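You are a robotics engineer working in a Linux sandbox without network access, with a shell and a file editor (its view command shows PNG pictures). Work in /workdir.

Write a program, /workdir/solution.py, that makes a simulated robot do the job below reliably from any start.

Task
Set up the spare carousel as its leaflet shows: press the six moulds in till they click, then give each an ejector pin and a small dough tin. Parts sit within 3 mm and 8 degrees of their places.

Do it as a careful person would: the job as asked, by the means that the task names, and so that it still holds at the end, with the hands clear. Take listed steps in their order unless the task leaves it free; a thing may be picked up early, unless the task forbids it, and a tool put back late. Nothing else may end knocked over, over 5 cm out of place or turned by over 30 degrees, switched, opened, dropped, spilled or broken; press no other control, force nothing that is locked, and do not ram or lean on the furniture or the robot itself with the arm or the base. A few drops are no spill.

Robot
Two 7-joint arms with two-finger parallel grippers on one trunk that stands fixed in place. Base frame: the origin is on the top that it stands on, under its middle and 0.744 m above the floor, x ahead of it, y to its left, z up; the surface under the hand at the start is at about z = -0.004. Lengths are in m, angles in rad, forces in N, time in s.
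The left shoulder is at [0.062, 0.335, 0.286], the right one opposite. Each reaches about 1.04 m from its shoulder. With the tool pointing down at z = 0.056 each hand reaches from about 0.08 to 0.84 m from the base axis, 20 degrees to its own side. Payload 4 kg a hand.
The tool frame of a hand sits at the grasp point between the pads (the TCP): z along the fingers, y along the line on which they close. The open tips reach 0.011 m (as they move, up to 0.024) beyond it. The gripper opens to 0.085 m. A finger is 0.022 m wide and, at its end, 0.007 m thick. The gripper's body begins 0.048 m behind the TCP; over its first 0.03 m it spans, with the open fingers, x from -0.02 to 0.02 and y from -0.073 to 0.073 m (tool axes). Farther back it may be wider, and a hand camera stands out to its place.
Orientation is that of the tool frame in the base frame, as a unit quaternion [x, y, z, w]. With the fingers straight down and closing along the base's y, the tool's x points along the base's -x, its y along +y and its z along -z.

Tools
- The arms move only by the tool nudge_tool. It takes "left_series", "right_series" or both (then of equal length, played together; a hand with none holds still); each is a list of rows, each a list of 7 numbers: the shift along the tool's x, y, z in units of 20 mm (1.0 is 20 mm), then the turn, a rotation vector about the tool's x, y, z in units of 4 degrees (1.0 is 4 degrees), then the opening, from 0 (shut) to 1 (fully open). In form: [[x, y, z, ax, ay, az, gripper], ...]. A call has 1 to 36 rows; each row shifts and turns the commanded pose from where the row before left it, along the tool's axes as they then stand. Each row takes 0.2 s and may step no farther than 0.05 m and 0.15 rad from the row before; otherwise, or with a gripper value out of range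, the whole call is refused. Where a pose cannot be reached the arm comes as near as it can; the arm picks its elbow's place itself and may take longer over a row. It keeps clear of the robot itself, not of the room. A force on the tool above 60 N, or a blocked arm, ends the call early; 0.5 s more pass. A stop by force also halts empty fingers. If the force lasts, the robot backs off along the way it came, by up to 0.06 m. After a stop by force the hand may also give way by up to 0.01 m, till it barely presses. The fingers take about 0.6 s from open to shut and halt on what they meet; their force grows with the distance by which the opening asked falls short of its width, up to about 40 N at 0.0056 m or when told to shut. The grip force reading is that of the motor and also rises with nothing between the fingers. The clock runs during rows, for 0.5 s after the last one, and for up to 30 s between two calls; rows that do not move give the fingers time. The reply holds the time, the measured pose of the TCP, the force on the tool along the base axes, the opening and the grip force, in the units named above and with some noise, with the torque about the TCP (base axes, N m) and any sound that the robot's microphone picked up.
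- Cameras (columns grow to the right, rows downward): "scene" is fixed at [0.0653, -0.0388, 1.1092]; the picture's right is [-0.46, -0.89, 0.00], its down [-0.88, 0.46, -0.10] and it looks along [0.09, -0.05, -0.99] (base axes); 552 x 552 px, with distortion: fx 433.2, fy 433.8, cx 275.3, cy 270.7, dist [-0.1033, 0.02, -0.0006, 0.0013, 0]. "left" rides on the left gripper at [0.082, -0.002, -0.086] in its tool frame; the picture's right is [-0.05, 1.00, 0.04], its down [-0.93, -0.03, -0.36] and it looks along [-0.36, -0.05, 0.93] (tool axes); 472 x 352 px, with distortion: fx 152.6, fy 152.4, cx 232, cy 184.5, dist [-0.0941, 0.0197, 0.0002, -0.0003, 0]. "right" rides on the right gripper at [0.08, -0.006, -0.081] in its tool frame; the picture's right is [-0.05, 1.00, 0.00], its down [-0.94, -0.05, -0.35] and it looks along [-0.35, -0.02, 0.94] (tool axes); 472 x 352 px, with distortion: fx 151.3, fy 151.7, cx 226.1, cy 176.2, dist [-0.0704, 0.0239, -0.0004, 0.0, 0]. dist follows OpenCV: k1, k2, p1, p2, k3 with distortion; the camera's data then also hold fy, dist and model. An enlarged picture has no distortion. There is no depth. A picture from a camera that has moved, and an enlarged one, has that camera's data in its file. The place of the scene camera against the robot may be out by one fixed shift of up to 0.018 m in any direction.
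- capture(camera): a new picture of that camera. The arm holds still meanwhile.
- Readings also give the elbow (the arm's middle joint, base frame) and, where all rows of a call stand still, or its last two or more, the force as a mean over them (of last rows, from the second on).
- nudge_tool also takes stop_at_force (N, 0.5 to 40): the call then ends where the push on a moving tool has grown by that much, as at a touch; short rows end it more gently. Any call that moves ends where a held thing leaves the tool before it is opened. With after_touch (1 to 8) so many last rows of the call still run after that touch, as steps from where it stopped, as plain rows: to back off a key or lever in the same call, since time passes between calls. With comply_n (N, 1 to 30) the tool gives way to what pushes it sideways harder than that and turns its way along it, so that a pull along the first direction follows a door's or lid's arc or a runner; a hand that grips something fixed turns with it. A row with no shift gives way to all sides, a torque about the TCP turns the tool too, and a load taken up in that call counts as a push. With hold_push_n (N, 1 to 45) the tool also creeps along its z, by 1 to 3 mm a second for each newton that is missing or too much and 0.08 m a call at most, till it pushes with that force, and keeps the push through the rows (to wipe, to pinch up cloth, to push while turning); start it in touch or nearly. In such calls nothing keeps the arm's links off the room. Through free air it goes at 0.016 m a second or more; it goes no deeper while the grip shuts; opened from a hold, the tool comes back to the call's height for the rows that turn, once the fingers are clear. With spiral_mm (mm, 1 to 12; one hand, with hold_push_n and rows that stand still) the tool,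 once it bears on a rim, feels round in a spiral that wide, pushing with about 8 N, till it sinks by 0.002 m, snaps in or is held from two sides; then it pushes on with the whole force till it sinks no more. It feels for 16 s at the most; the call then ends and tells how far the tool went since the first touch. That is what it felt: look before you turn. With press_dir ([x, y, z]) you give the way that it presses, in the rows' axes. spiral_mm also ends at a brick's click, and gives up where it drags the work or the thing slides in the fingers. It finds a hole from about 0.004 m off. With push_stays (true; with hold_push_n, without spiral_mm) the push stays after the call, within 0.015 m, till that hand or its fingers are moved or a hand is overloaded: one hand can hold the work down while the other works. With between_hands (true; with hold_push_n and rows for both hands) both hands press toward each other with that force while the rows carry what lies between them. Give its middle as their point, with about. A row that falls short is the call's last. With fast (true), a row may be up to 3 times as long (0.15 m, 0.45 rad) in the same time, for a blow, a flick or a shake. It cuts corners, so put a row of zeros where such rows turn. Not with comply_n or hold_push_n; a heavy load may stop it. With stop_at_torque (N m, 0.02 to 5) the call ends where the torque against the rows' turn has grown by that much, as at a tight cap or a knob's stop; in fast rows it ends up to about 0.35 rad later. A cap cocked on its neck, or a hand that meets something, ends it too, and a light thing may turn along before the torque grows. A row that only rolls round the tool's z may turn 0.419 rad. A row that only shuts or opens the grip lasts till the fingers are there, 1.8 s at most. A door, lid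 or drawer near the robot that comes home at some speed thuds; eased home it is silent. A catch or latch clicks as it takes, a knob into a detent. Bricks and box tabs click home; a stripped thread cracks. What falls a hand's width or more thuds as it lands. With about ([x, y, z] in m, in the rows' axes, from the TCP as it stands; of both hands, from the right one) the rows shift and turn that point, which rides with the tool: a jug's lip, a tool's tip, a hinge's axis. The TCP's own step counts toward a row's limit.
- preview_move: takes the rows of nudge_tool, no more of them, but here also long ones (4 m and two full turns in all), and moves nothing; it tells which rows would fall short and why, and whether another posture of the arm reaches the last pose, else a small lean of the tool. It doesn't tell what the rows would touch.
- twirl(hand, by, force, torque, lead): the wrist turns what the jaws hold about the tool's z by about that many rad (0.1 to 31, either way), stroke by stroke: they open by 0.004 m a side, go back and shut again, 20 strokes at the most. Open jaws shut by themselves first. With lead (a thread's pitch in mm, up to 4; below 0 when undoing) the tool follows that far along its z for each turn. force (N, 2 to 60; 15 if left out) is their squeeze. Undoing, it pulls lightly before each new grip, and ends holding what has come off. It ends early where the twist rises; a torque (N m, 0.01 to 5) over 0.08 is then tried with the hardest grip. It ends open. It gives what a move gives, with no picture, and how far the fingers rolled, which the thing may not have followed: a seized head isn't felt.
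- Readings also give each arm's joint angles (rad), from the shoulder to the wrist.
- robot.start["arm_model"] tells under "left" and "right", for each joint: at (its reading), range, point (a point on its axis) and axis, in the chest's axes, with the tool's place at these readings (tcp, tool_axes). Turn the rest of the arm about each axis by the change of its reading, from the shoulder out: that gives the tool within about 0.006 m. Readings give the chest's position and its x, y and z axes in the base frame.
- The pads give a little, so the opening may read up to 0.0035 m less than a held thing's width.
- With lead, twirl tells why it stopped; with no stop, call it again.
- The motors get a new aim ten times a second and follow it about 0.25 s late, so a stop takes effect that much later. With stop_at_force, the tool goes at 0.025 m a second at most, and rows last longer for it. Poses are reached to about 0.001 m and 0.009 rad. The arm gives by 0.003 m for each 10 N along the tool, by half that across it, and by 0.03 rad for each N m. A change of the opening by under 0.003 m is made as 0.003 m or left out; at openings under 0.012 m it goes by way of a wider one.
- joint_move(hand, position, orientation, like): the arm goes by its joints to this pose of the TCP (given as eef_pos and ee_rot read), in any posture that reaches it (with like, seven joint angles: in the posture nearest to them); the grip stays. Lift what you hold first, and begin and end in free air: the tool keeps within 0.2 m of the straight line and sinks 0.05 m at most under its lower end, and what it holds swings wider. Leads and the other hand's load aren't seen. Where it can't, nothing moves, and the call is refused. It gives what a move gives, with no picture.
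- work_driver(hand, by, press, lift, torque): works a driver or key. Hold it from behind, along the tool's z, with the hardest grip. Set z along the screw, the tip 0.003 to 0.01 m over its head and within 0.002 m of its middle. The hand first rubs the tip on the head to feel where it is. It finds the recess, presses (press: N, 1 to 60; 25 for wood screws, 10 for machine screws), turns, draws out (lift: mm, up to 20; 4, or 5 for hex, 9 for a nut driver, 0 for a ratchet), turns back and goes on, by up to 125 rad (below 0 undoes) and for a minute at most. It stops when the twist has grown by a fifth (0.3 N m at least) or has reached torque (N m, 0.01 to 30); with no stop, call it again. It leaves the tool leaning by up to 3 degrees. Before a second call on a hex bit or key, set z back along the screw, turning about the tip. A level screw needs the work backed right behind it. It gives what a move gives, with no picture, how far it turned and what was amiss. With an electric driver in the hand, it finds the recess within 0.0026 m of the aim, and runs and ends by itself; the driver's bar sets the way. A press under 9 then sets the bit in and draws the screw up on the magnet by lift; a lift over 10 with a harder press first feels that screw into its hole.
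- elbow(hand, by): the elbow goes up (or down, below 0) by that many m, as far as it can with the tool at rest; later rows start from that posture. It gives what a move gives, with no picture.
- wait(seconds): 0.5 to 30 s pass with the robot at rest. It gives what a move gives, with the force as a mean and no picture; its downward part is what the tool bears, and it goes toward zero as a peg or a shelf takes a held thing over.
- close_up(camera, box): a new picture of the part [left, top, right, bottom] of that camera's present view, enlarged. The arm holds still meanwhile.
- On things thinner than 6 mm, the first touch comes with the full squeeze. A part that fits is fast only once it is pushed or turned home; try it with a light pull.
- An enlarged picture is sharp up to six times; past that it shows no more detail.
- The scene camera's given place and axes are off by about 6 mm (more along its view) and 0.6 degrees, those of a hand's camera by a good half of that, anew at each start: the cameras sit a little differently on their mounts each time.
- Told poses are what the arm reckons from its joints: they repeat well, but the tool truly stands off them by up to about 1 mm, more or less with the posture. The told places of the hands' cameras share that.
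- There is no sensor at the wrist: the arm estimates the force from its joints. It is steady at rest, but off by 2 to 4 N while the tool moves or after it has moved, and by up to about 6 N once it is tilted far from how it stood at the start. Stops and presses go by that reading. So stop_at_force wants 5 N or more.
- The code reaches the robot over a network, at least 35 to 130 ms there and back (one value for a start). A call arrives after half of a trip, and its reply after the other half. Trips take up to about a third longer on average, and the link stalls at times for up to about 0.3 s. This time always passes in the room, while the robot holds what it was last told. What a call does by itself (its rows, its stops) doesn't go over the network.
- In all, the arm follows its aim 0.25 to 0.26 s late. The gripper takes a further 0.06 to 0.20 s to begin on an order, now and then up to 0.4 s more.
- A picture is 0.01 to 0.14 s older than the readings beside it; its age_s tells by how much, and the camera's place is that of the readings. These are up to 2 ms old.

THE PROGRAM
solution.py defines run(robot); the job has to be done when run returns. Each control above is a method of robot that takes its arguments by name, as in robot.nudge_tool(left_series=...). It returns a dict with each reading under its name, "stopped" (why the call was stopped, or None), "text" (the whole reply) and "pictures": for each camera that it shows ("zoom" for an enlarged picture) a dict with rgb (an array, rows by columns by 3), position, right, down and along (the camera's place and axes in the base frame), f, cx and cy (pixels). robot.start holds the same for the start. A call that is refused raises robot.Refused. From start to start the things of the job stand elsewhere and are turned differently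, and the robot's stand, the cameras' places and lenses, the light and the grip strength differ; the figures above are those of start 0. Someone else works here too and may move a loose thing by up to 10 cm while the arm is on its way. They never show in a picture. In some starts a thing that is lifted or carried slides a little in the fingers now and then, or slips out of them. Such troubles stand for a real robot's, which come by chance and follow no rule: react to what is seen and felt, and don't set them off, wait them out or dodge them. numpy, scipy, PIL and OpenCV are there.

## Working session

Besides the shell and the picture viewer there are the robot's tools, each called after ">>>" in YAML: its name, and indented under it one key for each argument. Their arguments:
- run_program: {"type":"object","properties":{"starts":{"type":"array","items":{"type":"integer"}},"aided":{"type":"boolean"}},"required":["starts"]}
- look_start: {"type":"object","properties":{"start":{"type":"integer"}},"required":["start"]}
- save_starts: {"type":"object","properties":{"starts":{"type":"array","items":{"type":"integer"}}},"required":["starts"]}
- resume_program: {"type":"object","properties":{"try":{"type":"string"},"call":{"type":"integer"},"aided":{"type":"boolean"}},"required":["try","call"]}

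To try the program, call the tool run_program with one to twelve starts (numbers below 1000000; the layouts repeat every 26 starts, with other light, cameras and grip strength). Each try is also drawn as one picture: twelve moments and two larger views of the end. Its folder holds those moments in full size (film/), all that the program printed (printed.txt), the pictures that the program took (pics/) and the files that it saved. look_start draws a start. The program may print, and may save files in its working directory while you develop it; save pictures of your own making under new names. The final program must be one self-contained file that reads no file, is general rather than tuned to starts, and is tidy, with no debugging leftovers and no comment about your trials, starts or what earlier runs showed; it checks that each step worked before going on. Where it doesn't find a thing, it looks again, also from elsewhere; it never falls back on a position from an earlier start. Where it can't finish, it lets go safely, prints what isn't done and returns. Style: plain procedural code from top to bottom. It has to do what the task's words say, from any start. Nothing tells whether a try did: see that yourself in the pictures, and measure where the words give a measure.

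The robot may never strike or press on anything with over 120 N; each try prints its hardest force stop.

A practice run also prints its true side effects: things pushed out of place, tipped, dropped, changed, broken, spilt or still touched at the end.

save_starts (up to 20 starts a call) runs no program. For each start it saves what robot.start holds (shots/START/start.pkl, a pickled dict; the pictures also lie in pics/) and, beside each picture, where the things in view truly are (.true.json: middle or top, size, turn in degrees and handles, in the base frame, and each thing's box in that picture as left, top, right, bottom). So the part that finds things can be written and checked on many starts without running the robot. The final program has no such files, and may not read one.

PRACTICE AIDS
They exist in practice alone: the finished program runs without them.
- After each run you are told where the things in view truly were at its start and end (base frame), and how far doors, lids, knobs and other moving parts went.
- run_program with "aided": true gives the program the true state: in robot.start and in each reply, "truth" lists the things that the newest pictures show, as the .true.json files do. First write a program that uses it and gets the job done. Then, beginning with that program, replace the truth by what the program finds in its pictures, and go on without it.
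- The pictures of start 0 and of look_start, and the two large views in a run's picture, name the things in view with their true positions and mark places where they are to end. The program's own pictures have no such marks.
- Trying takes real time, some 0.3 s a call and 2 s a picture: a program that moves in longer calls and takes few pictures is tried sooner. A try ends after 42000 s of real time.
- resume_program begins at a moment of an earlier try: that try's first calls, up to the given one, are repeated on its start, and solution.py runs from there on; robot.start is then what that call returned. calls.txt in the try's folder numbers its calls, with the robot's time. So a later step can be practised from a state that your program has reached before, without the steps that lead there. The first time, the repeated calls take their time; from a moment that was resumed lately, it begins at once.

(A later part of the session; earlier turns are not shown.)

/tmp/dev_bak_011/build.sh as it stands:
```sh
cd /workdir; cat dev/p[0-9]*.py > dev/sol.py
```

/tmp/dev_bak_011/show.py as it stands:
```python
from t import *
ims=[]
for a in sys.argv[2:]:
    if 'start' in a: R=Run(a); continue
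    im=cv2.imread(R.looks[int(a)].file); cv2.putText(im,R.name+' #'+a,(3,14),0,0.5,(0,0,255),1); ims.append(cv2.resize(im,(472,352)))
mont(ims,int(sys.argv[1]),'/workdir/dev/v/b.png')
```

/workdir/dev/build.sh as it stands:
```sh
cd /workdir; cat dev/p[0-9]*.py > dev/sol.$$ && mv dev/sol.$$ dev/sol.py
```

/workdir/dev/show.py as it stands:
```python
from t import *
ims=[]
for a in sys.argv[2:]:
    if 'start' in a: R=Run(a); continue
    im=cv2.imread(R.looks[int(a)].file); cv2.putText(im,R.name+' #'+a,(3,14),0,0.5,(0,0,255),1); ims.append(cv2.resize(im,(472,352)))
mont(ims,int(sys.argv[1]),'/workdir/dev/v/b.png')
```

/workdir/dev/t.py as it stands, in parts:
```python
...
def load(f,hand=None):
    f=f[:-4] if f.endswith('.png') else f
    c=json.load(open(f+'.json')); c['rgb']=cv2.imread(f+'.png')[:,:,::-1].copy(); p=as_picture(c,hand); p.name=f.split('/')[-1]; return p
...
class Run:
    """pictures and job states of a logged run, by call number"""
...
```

>>> run_program:
  starts: [7,8,9,15,16]
  aided: true

```text
start 7: the program ran to its end; ended at 2066 s after 908 calls; force stops 0; side effects: none; picture: runs/016_start7/film.png
truly, at the start (base frame, m): steel ejector pin middle [0.489, -0.328, 0.013], turned 99.0 degrees; small dough tin middle [0.349, -0.55, 0.003], turned 86.0 degrees; steel ejector pin middle [0.46, 0.055, 0.008], turned -107.0 degrees; small dough tin middle [0.383, -0.653, 0.003], turned 50.0 degrees; steel ejector pin middle [0.567, -0.388, 0.008], turned 41.0 degrees; small dough tin middle [0.431, -0.53, 0.003], turned -178.0 degrees; steel ejector pin middle [0.206, -0.383, 0.008], turned 177.0 degrees; small dough tin middle [0.454, -0.646, 0.003], turned 106.0 degrees; steel ejector pin middle [0.197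, -0.264, 0.008], turned 166.0 degrees; small dough tin middle [0.501, -0.541, 0.003], turned 68.0 degrees; steel ejector pin middle [0.217, -0.102, 0.008], turned 54.0 degrees; small dough tin middle [0.521, -0.612, 0.003], turned -38.0 degrees; small nylon mould middle [0.06, -0.176, 0.006], turned 166.0 degrees; small nylon mould middle [0.099, -0.019, 0.006], turned 179.0 degrees; small nylon mould middle [0.345, -0.057, 0.006], turned -85.0 degrees; small nylon mould middle [0.198, -0.002, 0.006], turned -31.0 degrees
truly, at the end (base frame, m): steel ejector pin middle [0.49, -0.328, 0.013], turned 121.0 degrees; small dough tin middle [0.471, -0.25, 0.057], turned 137.0 degrees; small dough tin middle [0.383, -0.653, 0.003], turned 50.0 degrees; small dough tin middle [0.43, -0.383, 0.057], turned -158.0 degrees; small dough tin middle [0.353, -0.359, 0.057], turned 136.0 degrees; small dough tin middle [0.335, -0.281, 0.057], turned 109.0 degrees; small dough tin middle [0.394, -0.227, 0.057], turned 11.0 degrees; small nylon mould middle [0.471, -0.25, 0.042], turned -4.0 degrees; small nylon mould middle [0.399, 0.173, 0.006], turned -13.0 degrees; small nylon mould middle [0.395, -0.226, 0.042], turned -95.0 degrees; small nylon mould middle [0.43, -0.383, 0.042], turned -111.0 degrees; small nylon mould middle [0.336, -0.281, 0.042], turned -123.0 degrees; small nylon mould middle [0.353, -0.359, 0.042], turned 128.0 degrees; steel nozzle middle [0.261, 0.548, 0.019], turned -77.0 degrees; steel nozzle middle [0.202, 0.535, 0.019], turned -77.0 degrees; steel nozzle middle [0.142, 0.521, 0.019], turned -77.0 degrees
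902 2057 r nudge n10 d[ 1.   0.5 18.2] g46.8 {'stop_at_force': 5} -> [ 0.3542 -0.3585  0.0823] F[-1.9, -0.8, 0.1] op 50.0/21 q3 0.01 
   #903 2058 r nudge n2 d[0. 0. 0.] g58.8  -> [ 0.3542 -0.3586  0.0822] F[-2.8, -1.4, -1.4] op 58.3/0 q3 -0.00 
   #904 2059 r nudge n3 d[ -0.   -0.3 -43. ] g58.8  -> [ 0.3544 -0.3588  0.1252] F[-2.9, -1.7, -1.9] op 58.3/0 q3 -0.00 
   #905 2061 r nudge n3 d[-12.7   0.4 -56.8] g58.8  -> [ 0.3415 -0.357   0.1816] F[-2.4, -1.6, -1.9] op 58.3/0 q3 -0.00 
   #906 look
SEATED tin [-0.1   0.35  0.  ] 0.77
   #907 2063 r jm [ 0.2755 -0.5482  0.2703] q [-0.79  0.04 -0.    1.94  0.    1.16 -0.04] -> [ 0.2754 -0.549   0.2705] F[-2.8, -0.9, -1.2] op 58.3/0 q3 0.22 
   #908 2066 r jm [ 0.0863 -0.6289  0.37  ] q [-1.48 -0.03 -0.    1.69 -0.    1.48 -0.  ] -> [ 0.0863 -0.6287  0.37  ] F[-1.2, -0.7, -1.0] op 58.3/0 q3 0.10 
Not done: 1 of the six seats lack their mould.
Not done: 1 of the six seats lack their pin.
Not done: 1 of the six seats lack their tin.
END #908
=========================================================================================================================================================================================================================================================================================================================================================================================================================================================================================================================================================================================================================================================================================================================================================================================================================================================================================================================================================================================================================================================================================================================================================================================================================================================================================================================================================================================================================================================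===================================================================================================

start 8: the program ran to its end; ended at 804 s after 536 calls; force stops 0; side effects: none; picture: runs/016_start8/film.png
truly, at the start (base frame, m): steel ejector pin middle [0.325, 0.065, 0.017], turned 97.0 degrees; small dough tin middle [0.213, -0.476, 0.012], turned 8.0 degrees; steel ejector pin middle [0.286, -0.095, 0.017], turned -82.0 degrees; small dough tin middle [0.154, -0.588, 0.012], turned -176.0 degrees; steel ejector pin middle [0.586, -0.047, 0.017], turned 147.0 degrees; small dough tin middle [0.261, -0.533, 0.012], turned 160.0 degrees; steel ejector pin middle [0.195, -0.312, 0.017], turned -171.0 degrees; small dough tin middle [0.23, -0.613, 0.012], turned 112.0 degrees; steel ejector pin middle [0.271, 0.142, 0.017], turned -95.0 degrees; small dough tin middle [0.364, -0.524, 0.012], turned 175.0 degrees; steel ejector pin middle [0.527, -0.059, 0.017], turned 74.0 degrees; small dough tin middle [0.332, -0.634, 0.012], turned -117.0 degrees; small nylon mould middle [0.093, -0.225, 0.016], turned -171.0 degrees; small nylon mould middle [0.272, 0.017, 0.016], turned -95.0 degrees; small nylon mould middle [0.208, -0.232, 0.016], turned -129.0 degrees; small nylon mould middle [0.359, 0.019, 0.016], turned -99.0 degrees
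truly, at the end (base frame, m): steel ejector pin middle [0.415, -0.287, 0.04], turned 60.0 degrees; small dough tin middle [0.277, -0.286, 0.065], turned 48.0 degrees; steel ejector pin middle [0.276, -0.365, 0.04], turned -131.0 degrees; small dough tin middle [0.344, -0.406, 0.065], turned -115.0 degrees; steel ejector pin middle [0.347, -0.247, 0.04], turned 130.0 degrees; small dough tin middle [0.346, -0.248, 0.065], turned -131.0 degrees; small dough tin middle [0.276, -0.365, 0.065], turned 142.0 degrees; steel ejector pin middle [0.344, -0.405, 0.04], turned -173.0 degrees; small dough tin middle [0.414, -0.287, 0.065], turned -144.0 degrees; steel ejector pin middle [0.413, -0.367, 0.04], turned 19.0 degrees; small dough tin middle [0.413, -0.366, 0.065], turned -87.0 degrees; small nylon mould middle [0.413, -0.367, 0.051], turned 11.0 degrees; small nylon mould middle [0.346, -0.247, 0.051], turned -76.0 degrees; small nylon mould middle [0.276, -0.365, 0.051], turned -109.0 degrees; small nylon mould middle [0.277, -0.286, 0.051], turned -125.0 degrees; small nylon mould middle [0.344, -0.405, 0.051], turned -149.0 degrees
-1.4, 1.3, -1.4] op 49.3/16 q3 0.00 
   #529 792 r nudge n2 d[ 2.7  0.  11.2] g46.0  -> [ 0.2804 -0.2852  0.1067] F[-0.5, 0.1, 0.6] op 49.3/17 q3 -0.00 
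   #530 795 r nudge n9 d[ 3.1  0.2 16. ] g46.0 {'stop_at_force': 5} -> [ 0.2799 -0.2857  0.0902] F[-1.6, -1.2, 0.5] op 49.3/17 q3 0.00 
   #531 796 r nudge n2 d[0. 0. 0.] g58.0  -> [ 0.2799 -0.2856  0.0902] F[-1.7, 0.2, 0.0] op 58.3/0 q3 0.01 
   #532 797 r nudge n3 d[ -8.9   0.4 -42.1] g58.0  -> [ 0.2792 -0.2857  0.1334] F[-0.1, -0.2, -1.5] op 58.3/0 q3 0.01 
   #533 798 r nudge n3 d[ -1.5   0.1 -56.4] g58.0  -> [ 0.2894 -0.2832  0.1894] F[-0.2, 0.1, -1.0] op 58.3/0 q3 0.00 
   #534 look
SEATED tin [0.4 0.3 0. ] 0.80
   #535 801 r jm [ 0.2851 -0.4991  0.2731] q [-0.64  0.06  0.    1.92 -0.    1.27 -0.01] -> [ 0.2845 -0.4995  0.2735] F[-0.1, 0.1, -1.8] op 58.3/0 q3 0.14 
   #536 804 r jm [ 0.0863 -0.6289  0.37  ] q [-1.48 -0.03 -0.    1.69 -0.    1.48 -0.  ] -> [ 0.0862 -0.6284  0.3701] F[-0.6, -1.7, -0.7] op 58.3/0 q3 0.11 
END #536
============================================================================================================================================================================================================================================================================================================================================================================================================================================================================================================================================================================================================================================================================================================================================================================================================================================================================================================================================================================================================================================================================================================================================================================================================================================================================================================================================================================================================================================================================================================================================================

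start 9: the program ran to its end; ended at 811 s after 514 calls; force stops 0; side effects: none; picture: runs/016_start9/film.png
truly, at the start (base frame, m): steel ejector pin middle [0.379, 0.253, 0.01], turned 49.0 degrees; small dough tin middle [0.102, -0.112, 0.004], turned 176.0 degrees; steel ejector pin middle [0.49, 0.087, 0.01], turned 127.0 degrees; small dough tin middle [0.095, -0.183, 0.004], turned 141.0 degrees; steel ejector pin middle [0.16, 0.105, 0.01], turned -173.0 degrees; small dough tin middle [0.166, -0.108, 0.004], turned -81.0 degrees; steel ejector pin middle [0.132, 0.186, 0.01], turned 39.0 degrees; small dough tin middle [0.165, -0.184, 0.004], turned 100.0 degrees; steel ejector pin middle [0.217, 0.028, 0.01], turned -95.0 degrees; small dough tin middle [0.271, -0.122, 0.004], turned 145.0 degrees; steel ejector pin middle [0.427, -0.094, 0.01], turned 23.0 degrees; small dough tin middle [0.269, -0.21, 0.004], turned -43.0 degrees; small nylon mould middle [0.269, 0.306, 0.008], turned 140.0 degrees; small nylon mould middle [0.262, 0.407, 0.008], turned 163.0 degrees; small nylon mould middle [0.69, 0.247, 0.008], turned 155.0 degrees; small nylon mould middle [0.373, 0.433, 0.008], turned 77.0 degrees
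truly, at the end (base frame, m): small dough tin middle [0.418, -0.018, 0.061], turned 176.0 degrees; small dough tin middle [0.37, 0.118, 0.061], turned 101.0 degrees; steel ejector pin middle [0.371, 0.119, 0.034], turned -132.0 degrees; small dough tin middle [0.434, 0.064, 0.061], turned -110.0 degrees; steel ejector pin middle [0.293, 0.091, 0.034], turned 60.0 degrees; small dough tin middle [0.34, -0.045, 0.061], turned 102.0 degrees; small dough tin middle [0.292, 0.09, 0.061], turned -166.0 degrees; small dough tin middle [0.277, 0.009, 0.061], turned -14.0 degrees; small nylon mould middle [0.277, 0.009, 0.046], turned 130.0 degrees; small nylon mould middle [0.419, -0.017, 0.046], turned 131.0 degrees; small nylon mould middle [0.371, 0.118, 0.046], turned 55.0 degrees; small nylon mould middle [0.434, 0.064, 0.046], turned 25.0 degrees; small nylon mould middle [0.293, 0.091, 0.046], turned -130.0 degrees; small nylon mould middle [0.34, -0.045, 0.046], turned -135.0 degrees; white piston middle [0.293, 0.538, 0.044], turned -65.0 degrees
8/16 q3 -0.03 
   #507 800 l nudge n9 d[ 4.1 -0.3 17.2] g48.4 {'stop_at_force': 5} -> [0.3744 0.116  0.0863] F[-0.8, -1.0, 1.5] op 50.8/16 q3 -0.01 
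   #508 801 l nudge n2 d[0. 0. 0.] g60.4  -> [0.3744 0.116  0.0862] F[-1.2, -1.3, 0.9] op 60.8/0 q3 -0.01 
   #509 803 l nudge n3 d[ -8.6  -0.2 -42.1] g60.4  -> [0.3742 0.1157 0.1295] F[-0.4, -1.7, -0.7] op 60.8/0 q3 -0.01 
   #510 804 l nudge n3 d[ -3.3  -0.8 -56.8] g60.4  -> [0.3823 0.1128 0.1859] F[-0.9, -1.0, -0.2] op 60.8/0 q3 -0.02 
   #511 look
SEATED tin [ 0.15 -0.6   0.  ] 0.78
   #512 806 l jm [0.4281 0.3671 0.254 ] q [-0.12  0.3  -0.01  1.68 -0.01  1.3  -0.04] -> [0.4279 0.3677 0.2537] F[0.4, -2.4, 0.8] op 60.8/0 q3 0.00 
   #513 809 l jm [0.2989 0.5718 0.316 ] q [-0.8   0.14 -0.01  1.69 -0.    1.39 -0.02] -> [0.2987 0.5724 0.3158] F[-0.5, -2.8, -0.3] op 60.8/0 q3 0.02 
   #514 811 l jm [0.0863 0.6289 0.37  ] q [-1.48 -0.03 -0.    1.69 -0.    1.48  0.  ] -> [0.0856 0.629  0.3703] F[-0.1, -0.3, -0.2] op 60.8/0 q3 0.07 
END #514
============================================================================================================================================================================================================================================================================================================================================================================================================================================================================================================================================================================================================================================================================================================================================================================================================================================================================================================================================================================================================================================================================================================================================================================================================================================================================================================================================================================================================================================================================================================================================================

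start 15: the program ran to its end; ended at 950 s after 538 calls; force stops 0; side effects: none; picture: runs/016_start15/film.png
truly, at the start (base frame, m): steel ejector pin middle [0.177, -0.267, 0.012], turned 149.0 degrees; small dough tin middle [0.073, -0.566, 0.005], turned -168.0 degrees; steel ejector pin middle [0.151, -0.316, 0.012], turned -134.0 degrees; small dough tin middle [0.11, -0.626, 0.005], turned -167.0 degrees; steel ejector pin middle [0.45, -0.237, 0.012], turned -102.0 degrees; small dough tin middle [0.197, -0.56, 0.005], turned 174.0 degrees; steel ejector pin middle [0.504, -0.062, 0.012], turned -9.0 degrees; small dough tin middle [0.175, -0.663, 0.005], turned 93.0 degrees; steel ejector pin middle [0.481, 0.035, 0.012], turned -4.0 degrees; small dough tin middle [0.267, -0.539, 0.005], turned -25.0 degrees; steel ejector pin middle [0.129, -0.139, 0.012], turned 39.0 degrees; small dough tin middle [0.247, -0.624, 0.005], turned 91.0 degrees; small nylon mould middle [0.141, -0.056, 0.01], turned 155.0 degrees; small nylon mould middle [0.251, -0.015, 0.01], turned 24.0 degrees; small nylon mould middle [0.583, -0.088, 0.01], turned -105.0 degrees; small nylon mould middle [0.318, -0.06, 0.01], turned -86.0 degrees
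truly, at the end (base frame, m): steel ejector pin middle [0.177, -0.267, 0.012], turned 149.0 degrees; small dough tin middle [0.073, -0.566, 0.005], turned -168.0 degrees; small dough tin middle [0.23, -0.355, 0.067], turned -125.0 degrees; small dough tin middle [0.394, -0.282, 0.067], turned -117.0 degrees; small dough tin middle [0.384, -0.371, 0.068], turned 164.0 degrees; steel ejector pin middle [0.322, -0.229, 0.038], turned -45.0 degrees; small dough tin middle [0.322, -0.229, 0.067], turned 25.0 degrees; small dough tin middle [0.303, -0.408, 0.067], turned 131.0 degrees; small nylon mould middle [0.322, -0.229, 0.051], turned -176.0 degrees; small nylon mould middle [0.395, -0.282, 0.051], turned 26.0 degrees; small nylon mould middle [0.303, -0.408, 0.051], turned 176.0 degrees; small nylon mould middle [0.24, -0.265, 0.051], turned -88.0 degrees; small nylon mould middle [0.23, -0.355, 0.051], turned -120.0 degrees; small nylon mould middle [0.385, -0.371, 0.051], turned -159.0 degrees; steel nozzle middle [0.356, 0.521, 0.022], turned -93.0 degrees; steel nozzle middle [0.42, 0.518, 0.022], turned -93.0 degrees
-> [ 0.2349 -0.3563  0.1075] F[-0.2, 0.1, 1.5] op 55.2/17 q3 0.01 
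   #532 942 r nudge n8 d[ 6.1  0.5 13.9] g52.9 {'stop_at_force': 5} -> [ 0.2358 -0.3575  0.092 ] F[0.1, 1.6, 1.6] op 55.2/17 q3 0.01 
   #533 943 r nudge n2 d[0. 0. 0.] g64.9  -> [ 0.2358 -0.3575  0.092 ] F[0.2, 1.6, 1.7] op 65.1/0 q3 0.01 
   #534 944 r nudge n3 d[-16.    0.  -39.9] g64.9  -> [ 0.2358 -0.3573  0.1357] F[0.3, 0.4, 0.3] op 65.1/0 q3 0.02 
   #535 945 r nudge n3 d[  4.5  -0.2 -57.6] g64.9  -> [ 0.2602 -0.3668  0.1874] F[-0.4, -0.5, 1.1] op 65.1/0 q3 0.02 
   #536 look
SEATED tin [ 0.85 -0.35  0.  ] 0.83
   #537 948 r jm [ 0.2386 -0.5296  0.2686] q [-0.86  0.1   0.01  1.91 -0.02  1.33 -0.03] -> [ 0.2383 -0.5297  0.2689] F[-0.5, 0.7, 1.4] op 65.1/0 q3 0.03 
   #538 950 r jm [ 0.0863 -0.6289  0.37  ] q [-1.48 -0.03 -0.    1.69 -0.    1.48 -0.  ] -> [ 0.0857 -0.629   0.3701] F[0.3, 1.0, 1.1] op 65.1/0 q3 0.09 
Not done: 1 of the six seats lack their pin.
Not done: 1 of the six seats lack their tin.
END #538
============================================================================================================================================================================================================================================================================================================================================================================================================================================================================================================================================================================================================================================================================================================================================================================================================================================================================================================================================================================================================================================================================================================================================================================================================================================================================================================================================================================================================================================================================================================================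================================

start 16: the program ran to its end; ended at 645 s after 446 calls; force stops 0; side effects: none; picture: runs/016_start16/film.png
truly, at the start (base frame, m): steel ejector pin middle [0.299, -0.464, 0.014], turned -36.0 degrees; small dough tin middle [0.009, -0.953, 0.008], turned 118.0 degrees; steel ejector pin middle [0.368, -0.459, 0.014], turned 90.0 degrees; small dough tin middle [0.047, -1.037, 0.008], turned -52.0 degrees; steel ejector pin middle [0.03, -0.567, 0.014], turned 167.0 degrees; small dough tin middle [0.109, -0.9, 0.008], turned 168.0 degrees; steel ejector pin middle [0.104, -0.591, 0.014], turned 79.0 degrees; small dough tin middle [0.141, -0.999, 0.008], turned 116.0 degrees; steel ejector pin middle [0.405, -0.284, 0.014], turned 7.0 degrees; small dough tin middle [0.193, -0.908, 0.008], turned 128.0 degrees; steel ejector pin middle [0.047, -0.498, 0.014], turned -118.0 degrees; small dough tin middle [0.213, -0.979, 0.008], turned -165.0 degrees; small nylon mould middle [0.214, -0.435, 0.012], turned -8.0 degrees; small nylon mould middle [0.128, -0.428, 0.012], turned 58.0 degrees; small nylon mould middle [-0.085, -0.349, 0.012], turned -159.0 degrees; small nylon mould middle [0.262, -0.372, 0.012], turned -110.0 degrees
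truly, at the end (base frame, m): steel ejector pin middle [0.283, -0.679, 0.036], turned -56.0 degrees; small dough tin middle [0.198, -0.786, 0.062], turned 140.0 degrees; steel ejector pin middle [0.197, -0.787, 0.036], turned 17.0 degrees; small dough tin middle [0.136, -0.738, 0.062], turned -42.0 degrees; small dough tin middle [0.271, -0.757, 0.062], turned -163.0 degrees; small dough tin middle [0.283, -0.68, 0.062], turned 146.0 degrees; steel ejector pin middle [0.135, -0.738, 0.036], turned -48.0 degrees; small dough tin middle [0.22, -0.63, 0.062], turned 148.0 degrees; small dough tin middle [0.147, -0.659, 0.062], turned -165.0 degrees; small nylon mould middle [0.272, -0.758, 0.048], turned -32.0 degrees; small nylon mould middle [0.283, -0.679, 0.048], turned 28.0 degrees; small nylon mould middle [0.136, -0.738, 0.048], turned -68.0 degrees; small nylon mould middle [0.147, -0.66, 0.048], turned 172.0 degrees; small nylon mould middle [0.221, -0.63, 0.048], turned -100.0 degrees; small nylon mould middle [0.198, -0.787, 0.048], turned -147.0 degrees; steel nozzle middle [0.298, 0.179, 0.025], turned -122.0 degrees
4, -1.1, -0.7] op 48.3/18 q3 0.01 
   #439 636 r nudge n2 d[-0.3 -0.  11.5] g46.3  -> [ 0.2203 -0.6302  0.1044] F[1.7, -0.8, -0.5] op 48.3/18 q3 0.01 
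   #440 638 r nudge n9 d[-0.2 -0.  17.6] g46.3 {'stop_at_force': 5} -> [ 0.2202 -0.6305  0.0869] F[1.4, -1.2, 1.9] op 48.3/18 q3 0.00 
   #441 639 r nudge n2 d[0. 0. 0.] g58.3  -> [ 0.22   -0.6296  0.0869] F[1.3, 0.1, -0.2] op 58.4/0 q3 0.00 
   #442 640 r nudge n3 d[  0.1  -0.3 -43. ] g58.3  -> [ 0.2199 -0.6296  0.1299] F[0.4, -0.7, 0.6] op 58.4/0 q3 0.01 
   #443 642 r nudge n3 d[-11.2  -0.3 -56.9] g58.3  -> [ 0.215  -0.6197  0.1867] F[0.2, -1.3, -0.2] op 58.4/0 q3 0.02 
   #444 look
SEATED tin [-0.15  0.2   0.  ] 0.73
   #445 643 r jm [ 0.2146 -0.6203  0.2375] q [-1.08  0.13  0.    1.96 -0.    1.05  0.03] -> [ 0.2146 -0.6207  0.2377] F[0.6, -1.6, -3.1] op 58.4/0 q3 0.03 
   #446 645 r jm [ 0.0863 -0.6289  0.37  ] q [-1.48 -0.03 -0.    1.69 -0.    1.48 -0.  ] -> [ 0.0864 -0.6287  0.3703] F[0.1, -0.3, -0.8] op 58.4/0 q3 0.24 
END #446
============================================================================================================================================================================================================================================================================================================================================================================================================================================================================================================================================================================================================================================================================================================================================================================================================================================================================================================================================================================================================================================================================================================================================================================================================================================================================================================================================================================================================================================================================================================================================================
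```

```bash
cd /workdir; python3 dev/ev2.py 016 | cut -c1-200 | awk '/NO TARGET/{c++; if(c>2) next} {print}'; grep LOOSE runs/016_start{7,15}/printed.txt | cut -c1-420; python3 - <<'EOF'
import sys; sys.path.insert(0,'dev')
from t import *
R=Run('016_start7'); print([(n,L.what) for n,L in R.looks.items() if n<330 and L.what in('AIM','')][-22:])
EOF
```

```text
== 016_start7
  #268 mould R 98,-19,22 s5 t-22 l-22 c0: SLIP#278 TF S#278 (0.63 128,50,-12 z-1.00)
  #285 mould R 128,49,-9 z-1.00 sN t-30 l150 c0: rest 407,4 t50 z-0.17 S#299
  #306 mould R 384,42,22 s5 t-0 l-0 c0: #324 r nudge ['the right tool went since the first touch: [0.0001, -0.0016, 0.0001]'] #332 r nudge ['the right tool went since the first touch: [-0.0019, -0.001
  #355 mould R 294,56,22 s5 t-0 l-0 c0: #373 r nudge ['the right tool went since the first touch: [-0.0073, -0.0013, 0.0007]'] #381 r nudge ['the right tool went since the first touch: [-0.0011, -0.00
  #404 mould R 291,54,22 s5 t-0 l-0 c0: #422 r nudge ['the right tool went since the first touch: [-0.0017, -0.0012, 0.0001]'] #430 r nudge ['the right tool went since the first touch: [-0.0001, 0.001
  #450 mould R 412,-4,22 s5 t-0 l-0 c0: #468 r nudge ['the right tool went since the first touch: [-0.0012, -0.0008, 0.0]'] #476 r nudge ['the right tool went since the first touch: [0.0001, -0.0008, 
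  #498 mould R 353,116,22 s5 t-0 l-0 c0: #516 r nudge ['the right tool went since the first touch: [-0.0004, -0.0006, -0.0004]'] #524 r nudge ['the right tool went since the first touch: [-0.001, -0.0
  #547 mould R 292,55,22 s5 t-0 l-0 c0: TF S#557 SLIP#558 (0.62 375,22,-11 z-1.00)
  #565 mould R 374,22,-9 z-1.00 sN t-29 l150 c0: SLIP#575 TF S#575 (0.46 307,27,16 z0.02)
  #582 mould R 307,26,17 z0.02 s5 t44 l-45 c0: #603 r nudge ['the right tool went since the first touch: [-0.0028, 0.0001, 0.0008]'] #611 r nudge ['the right tool went since the first touch: [-0.0013,
  #633 mould R 349,56,22 s5 t-0 l-0 c0: #652 r nudge ['the right tool went since the first touch: [-0.0002, -0.0017, 0.0002]', 'stopped in row 3 (right hand): it sank and be #660 r nudge ['the right t
  #682 mould R 412,-3,22 s5 t-0 l-0 c0: SLIP#692 TF S#692 (0.32 400,173,-5 z-0.94)
  #699 mould NONE:  S#699 (0.32 402,175,-5 z-0.92)
  #705 mould NONE:  S#705 (0.23 494,-170,16 z0.48)
  #711 mould NONE:  STAGE FAILED mould
  #887 tin R 454,-646,10 s3 t-0 l-0 c0: Not done: 1 of the six seats lack their mould. Not done: 1 of the six seats lack their pin. Not done: 1 of the six seats lack their tin. END #908
== 016_start8
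  #143 mould L 430,25,31 s3 t12 l12 c0: TF S#153
  #515 tin R 213,-476,19 s2 t-12 l-12 c0: END #536
== 016_start9
  #492 tin L 95,-183,12 s1 t-12 l-12 c0: END #514
== 016_start15
  #352 pin L 175,-268,32 s2 t-12 l-12 c3: gone TF S#362
  #395 pin L 176,-267,32 s2 t-12 l-12 c5: gone TF S#401 (0.60 176,-268,29 z1.00)
  #414 pin NONE:  S#414 (0.60 176,-268,31 z0.99)
  #426 pin NONE:  S#426 (0.30 177,-268,29 z0.85)
  #437 pin NONE:  STAGE FAILED pin
  #516 tin R 109,-627,14 s3 t-22 l-22 c0: Not done: 1 of the six seats lack their pin. Not done: 1 of the six seats lack their tin. END #538
== 016_start16
  #365 tin R 140,-999,16 s0 t-0 l-0 c0: SLIP#380 SLIP#382
  #426 tin R 192,-907,16 s1 t-0 l-0 c0: END #446
runs/016_start7/printed.txt:LOOSE mould 98,-19(0.53) 197,-2(0.52) 58,-175(0.64) 462,-30(0.55) 560,77(0.56) 344,-56(0.62) | pin 216,-101(0.64) 460,55(0.81) 196,-262(0.56) 567,-387(0.74) 206,-382(0.66) | tin 431,-529(0.53) 521,-610(0.53) 454,-645(0.54) 501,-540(0.56) 349,-549(0.62) 383,-652(0.53)
runs/016_start15/printed.txt:LOOSE mould 140,-56(0.51) 250,-15(0.59) 421,-108(0.50) 582,-88(0.53) 318,-60(0.57) 354,10(0.59) | pin 175,-268(0.56) 480,33(0.80) 503,-62(0.84) 128,-139(0.53) 449,-238(0.79) 150,-316(0.62) | tin 266,-540(0.69) 196,-561(0.55) 245,-625(0.57) 174,-663(0.63) 71,-566(0.64) 108,-626(0.68)
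[(84, ''), (85, ''), (94, ''), (96, ''), (99, ''), (102, ''), (105, ''), (116, ''), (118, ''), (120, ''), (122, ''), (136, 'AIM'), (160, 'AIM'), (190, 'AIM'), (221, 'AIM'), (258, 'AIM'), (281, ''), (283, ''), (302, ''), (304, ''), (319, 'AIM'), (327, 'AIM')]
```

```bash
cd /workdir/dev; python3 - <<'EOF'
from t import *
for r,a,b in (('016_start15',352,362),('016_start15',395,401),('016_start7',692,700),('016_start8',143,160)):
    R=Run(r); print(r,[n for n in R.looks if a<n<b])
EOF
sed -n '/PLAN #143/,/SEARCH/p' ../runs/016_start8/printed.txt | cut -c1-170 | tail -9;  sed -n '/PLAN #547/,/#558/p' ../runs/016_start7/printed.txt | cut -c1-170 | tail -7
```

```text
016_start15 [358, 361]
016_start15 [397, 400]
016_start7 [695, 697, 699]
016_start8 [145, 148, 156, 158]
   #148 look
  AGAIN d [ 5.3277 -0.5235  0.5   ]  0.62
   #149 234 l nudge n2 d[ 0.8 -3.7 17. ] g61.9  -> [0.433  0.0271 0.0563] F[0.6, 0.6, -1.2] op 61.6/0 q3 0.01 
   #150 236 l nudge n5 d[-3.8  0.3 17.2] g61.9 {'stop_at_force': 6} -> [0.4323 0.0267 0.0391] F[-0.7, 1.3, 1.9] op 61.6/0 q3 0.00 
   #151 237 l nudge n2 d[0. 0. 0.] g40.9  -> [0.4323 0.0267 0.0391] F[-0.6, 1.2, 1.8] op 40.7/0 q3 0.00 
   #152 238 l nudge n2 d[0. 0. 0.] g61.9  -> [0.4323 0.0267 0.039 ] F[-0.6, 1.3, 1.8] op 61.6/0 q3 0.00 
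   #153 240 l nudge n6 d[ 18.4  -0.3 -86. ] g61.9  -> [0.4328 0.0272 0.127 ] F[-0.5, 0.6, -1.6] op 61.6/0 q3 0.01 
TAKE FAILED #153 mould 271,16(0.49) 458,-86(0.57) 93,-223(0.60) 208,-231(0.63) | pin 271,141(0.78) 286,-94(0.73) 586,-46(0.62) 527,-59(0.65) 195,-311(0.60) 324,65(0.45) |
SEARCH #153 mould [0.4328 0.0272 0.127 ]
   #554 1209 r nudge n2 d[-0.4 -0.1 16.1] g62.8  -> [0.293  0.0559 0.0483] F[-2.9, -1.6, 1.6] op 63.3/0 q3 -0.00 
   #555 1210 r nudge n5 d[-0.3  0.5 18.1] g62.8 {'stop_at_force': 6} -> [0.2932 0.0554 0.0303] F[-3.4, -0.1, 0.3] op 63.3/0 q3 0.00 
   #556 1212 r nudge n2 d[0. 0. 0.] g41.8  -> [0.2933 0.0554 0.0305] F[-3.4, -0.1, 0.7] op 52.4/40 q3 0.00 
   #557 1213 r nudge n6 d[ -0.1   0.2 -89.4] g41.8  -> [0.2928 0.0553 0.1204] F[-2.7, 0.4, 0.7] op 42.8/1 q3 -0.01 
TAKE FAILED #557 mould  | pin 196,-262(0.56) 567,-387(0.74) 206,-382(0.66) 460,54(0.59) 216,-102(0.65) | tin 431,-529(0.53) 521,-610(0.53) 454,-645(0.54) 501,-540(0.56) 3
SEARCH #557 mould [0.2928 0.0553 0.1204]
   #558 1214 r jm [0.2718 0.0688 0.24  ] q [ 1.08  0.4   0.    1.58 -0.    1.16 -1.66] -> [0.2929 0.0555 0.1205] F[-3.6, 0.2, 0.6] op 42.4/0 q3 -0.01 ['stopped (right han
```

```bash
cd /workdir/dev; python3 show.py 4 016_start15 358 361 397 400 016_start7 319 697 699 016_start8 148
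```

```text
(no output)
```

View /workdir/dev/v/b.png

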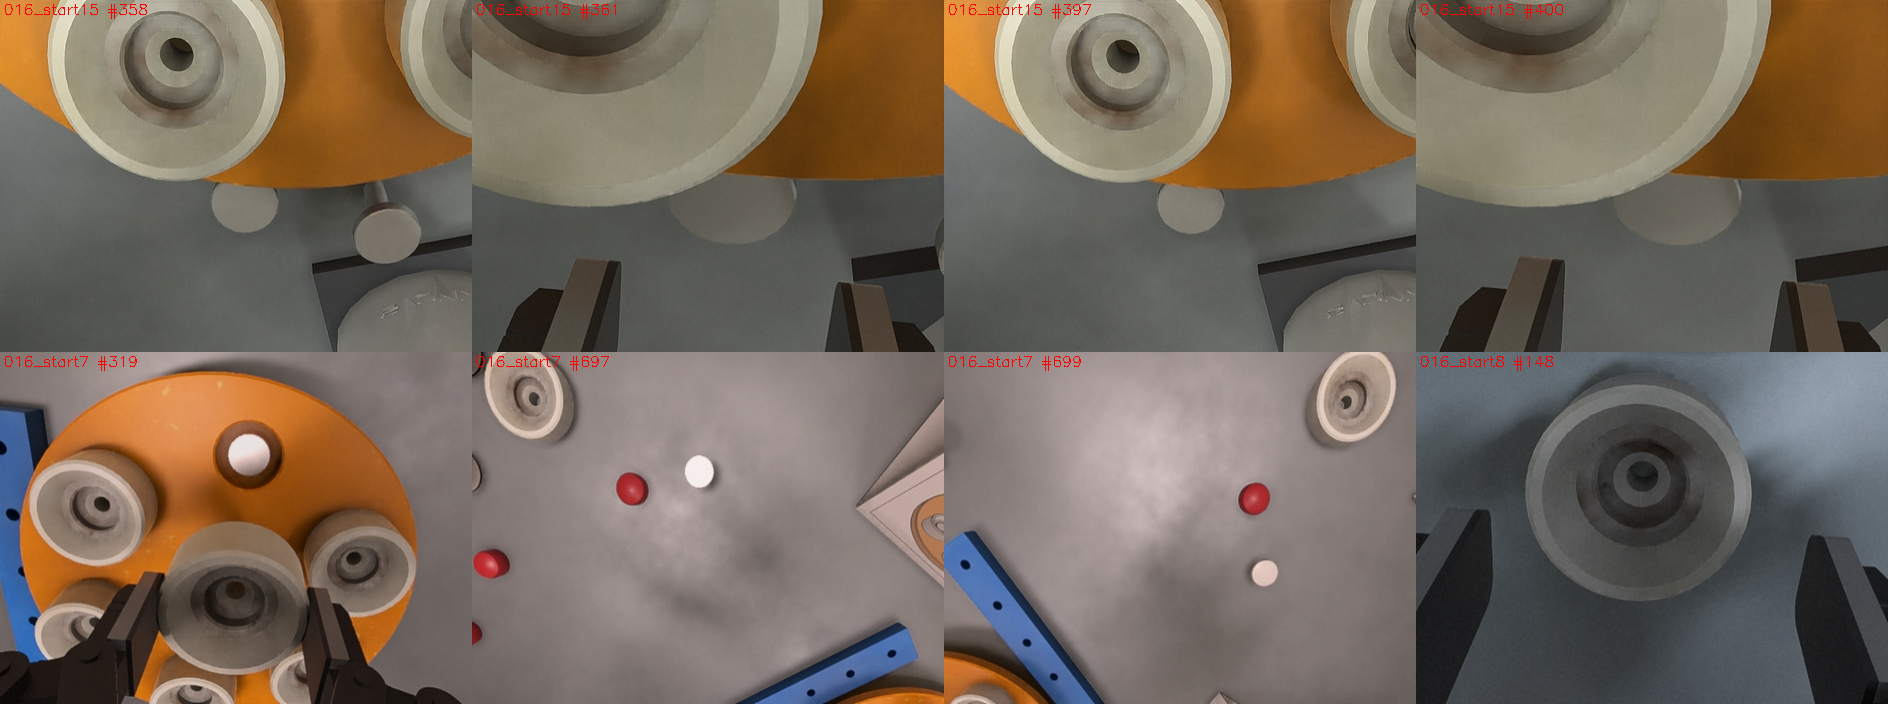

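```bash
cd /workdir/dev; python3 - <<'EOF'
import json,glob
for s in (7,33,59,85,111):
    T={}
    for f in glob.glob(f'/workdir/shots/{s}/pics/*.true.json'):
        for t in json.load(open(f))['things']:
            if t['name'].endswith('pin'): T[tuple(t['centre'])]=t.get('size')
    print(s,T)
EOF
sed -n '/SEARCH #153/,/PLAN/p' ../runs/016_start8/printed.txt | grep -v '   #' | cut -c1-200; grep -A1 "#145 look" ../runs/016_start8/printed.txt;  grep -n "PLAN" ../runs/016_start7/printed.txt | head -2; grep EXPL ../runs/016_start7/printed.txt | cut -c1-80; sed -n 120,126p ../runs/016_start7/calls.txt | cut -c1-100
```

```text
7 {(0.489, -0.328, 0.013): [0.022, 0.022, 0.036], (0.46, 0.055, 0.008): [0.022, 0.022, 0.036], (0.567, -0.388, 0.008): [0.022, 0.022, 0.036], (0.206, -0.383, 0.008): [0.022, 0.022, 0.036], (0.197, -0.264, 0.008): [0.022, 0.022, 0.036], (0.217, -0.102, 0.008): [0.022, 0.022, 0.036]}
33 {(0.489, -0.328, 0.013): [0.022, 0.022, 0.036], (0.46, 0.055, 0.008): [0.022, 0.022, 0.036], (0.567, -0.388, 0.008): [0.022, 0.022, 0.036], (0.206, -0.383, 0.008): [0.022, 0.022, 0.036], (0.197, -0.264, 0.008): [0.022, 0.022, 0.036], (0.217, -0.102, 0.008): [0.022, 0.022, 0.036]}
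59 {(0.489, -0.328, 0.013): [0.022, 0.022, 0.036], (0.46, 0.055, 0.008): [0.022, 0.022, 0.036], (0.567, -0.388, 0.008): [0.022, 0.022, 0.036], (0.206, -0.383, 0.008): [0.022, 0.022, 0.036], (0.197, -0.264, 0.008): [0.022, 0.022, 0.036], (0.217, -0.102, 0.008): [0.022, 0.022, 0.036]}
85 {(0.489, -0.328, 0.013): [0.022, 0.022, 0.036], (0.46, 0.055, 0.008): [0.022, 0.022, 0.036], (0.567, -0.388, 0.008): [0.022, 0.022, 0.036], (0.206, -0.383, 0.008): [0.022, 0.022, 0.036], (0.197, -0.264, 0.008): [0.022, 0.022, 0.036], (0.217, -0.102, 0.008): [0.022, 0.022, 0.036]}
111 {(0.49, -0.328, 0.013): [0.022, 0.022, 0.036], (0.46, 0.055, 0.008): [0.022, 0.022, 0.036], (0.567, -0.388, 0.008): [0.022, 0.022, 0.036], (0.206, -0.383, 0.008): [0.022, 0.022, 0.036], (0.197, -0.264, 0.008): [0.022, 0.022, 0.036], (0.217, -0.102, 0.008): [0.022, 0.022, 0.036]}
SEARCH #153 mould [0.4328 0.0272 0.127 ]
FOUND #160 mould 93,-223(0.60) 208,-231(0.63) 457,-86(0.56) 509,17(0.57) 271,17(0.59)
PLAN #160 mould [0, 0, 1, 0, 0, 0] left [0.2712 0.0175 0.0312]  seat 1 tilt -0 lean -0 cost 0.00 2.3s
   #145 look
  AGAIN d [-1.    0.25  0.  ]  0.64
97:PLAN #124 mould [0, 0, 0, 0, 0, 0] left [ 0.3443 -0.0563  0.0225]  seat 1 tilt -0 lean -0 cost 0.00 4.7s
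127:PLAN #149 mould [0, 1, 0, 0, 0, 0] left [ 0.4626 -0.0305  0.0225]  seat 2 tilt -0 lean -0 cost 0.00 2.2s
EXPLORED True [ 0.4123 -0.3046  0.0337] scale 0.9751 {'right': array([ 0.0017, -
120 162.0 s close_up
121 165.4 s joint_move
122 165.5 s close_up
123 170.7 s joint_move
124 170.8 s close_up
125 195.4 s nudge_tool
126 201.3 s joint_move
```

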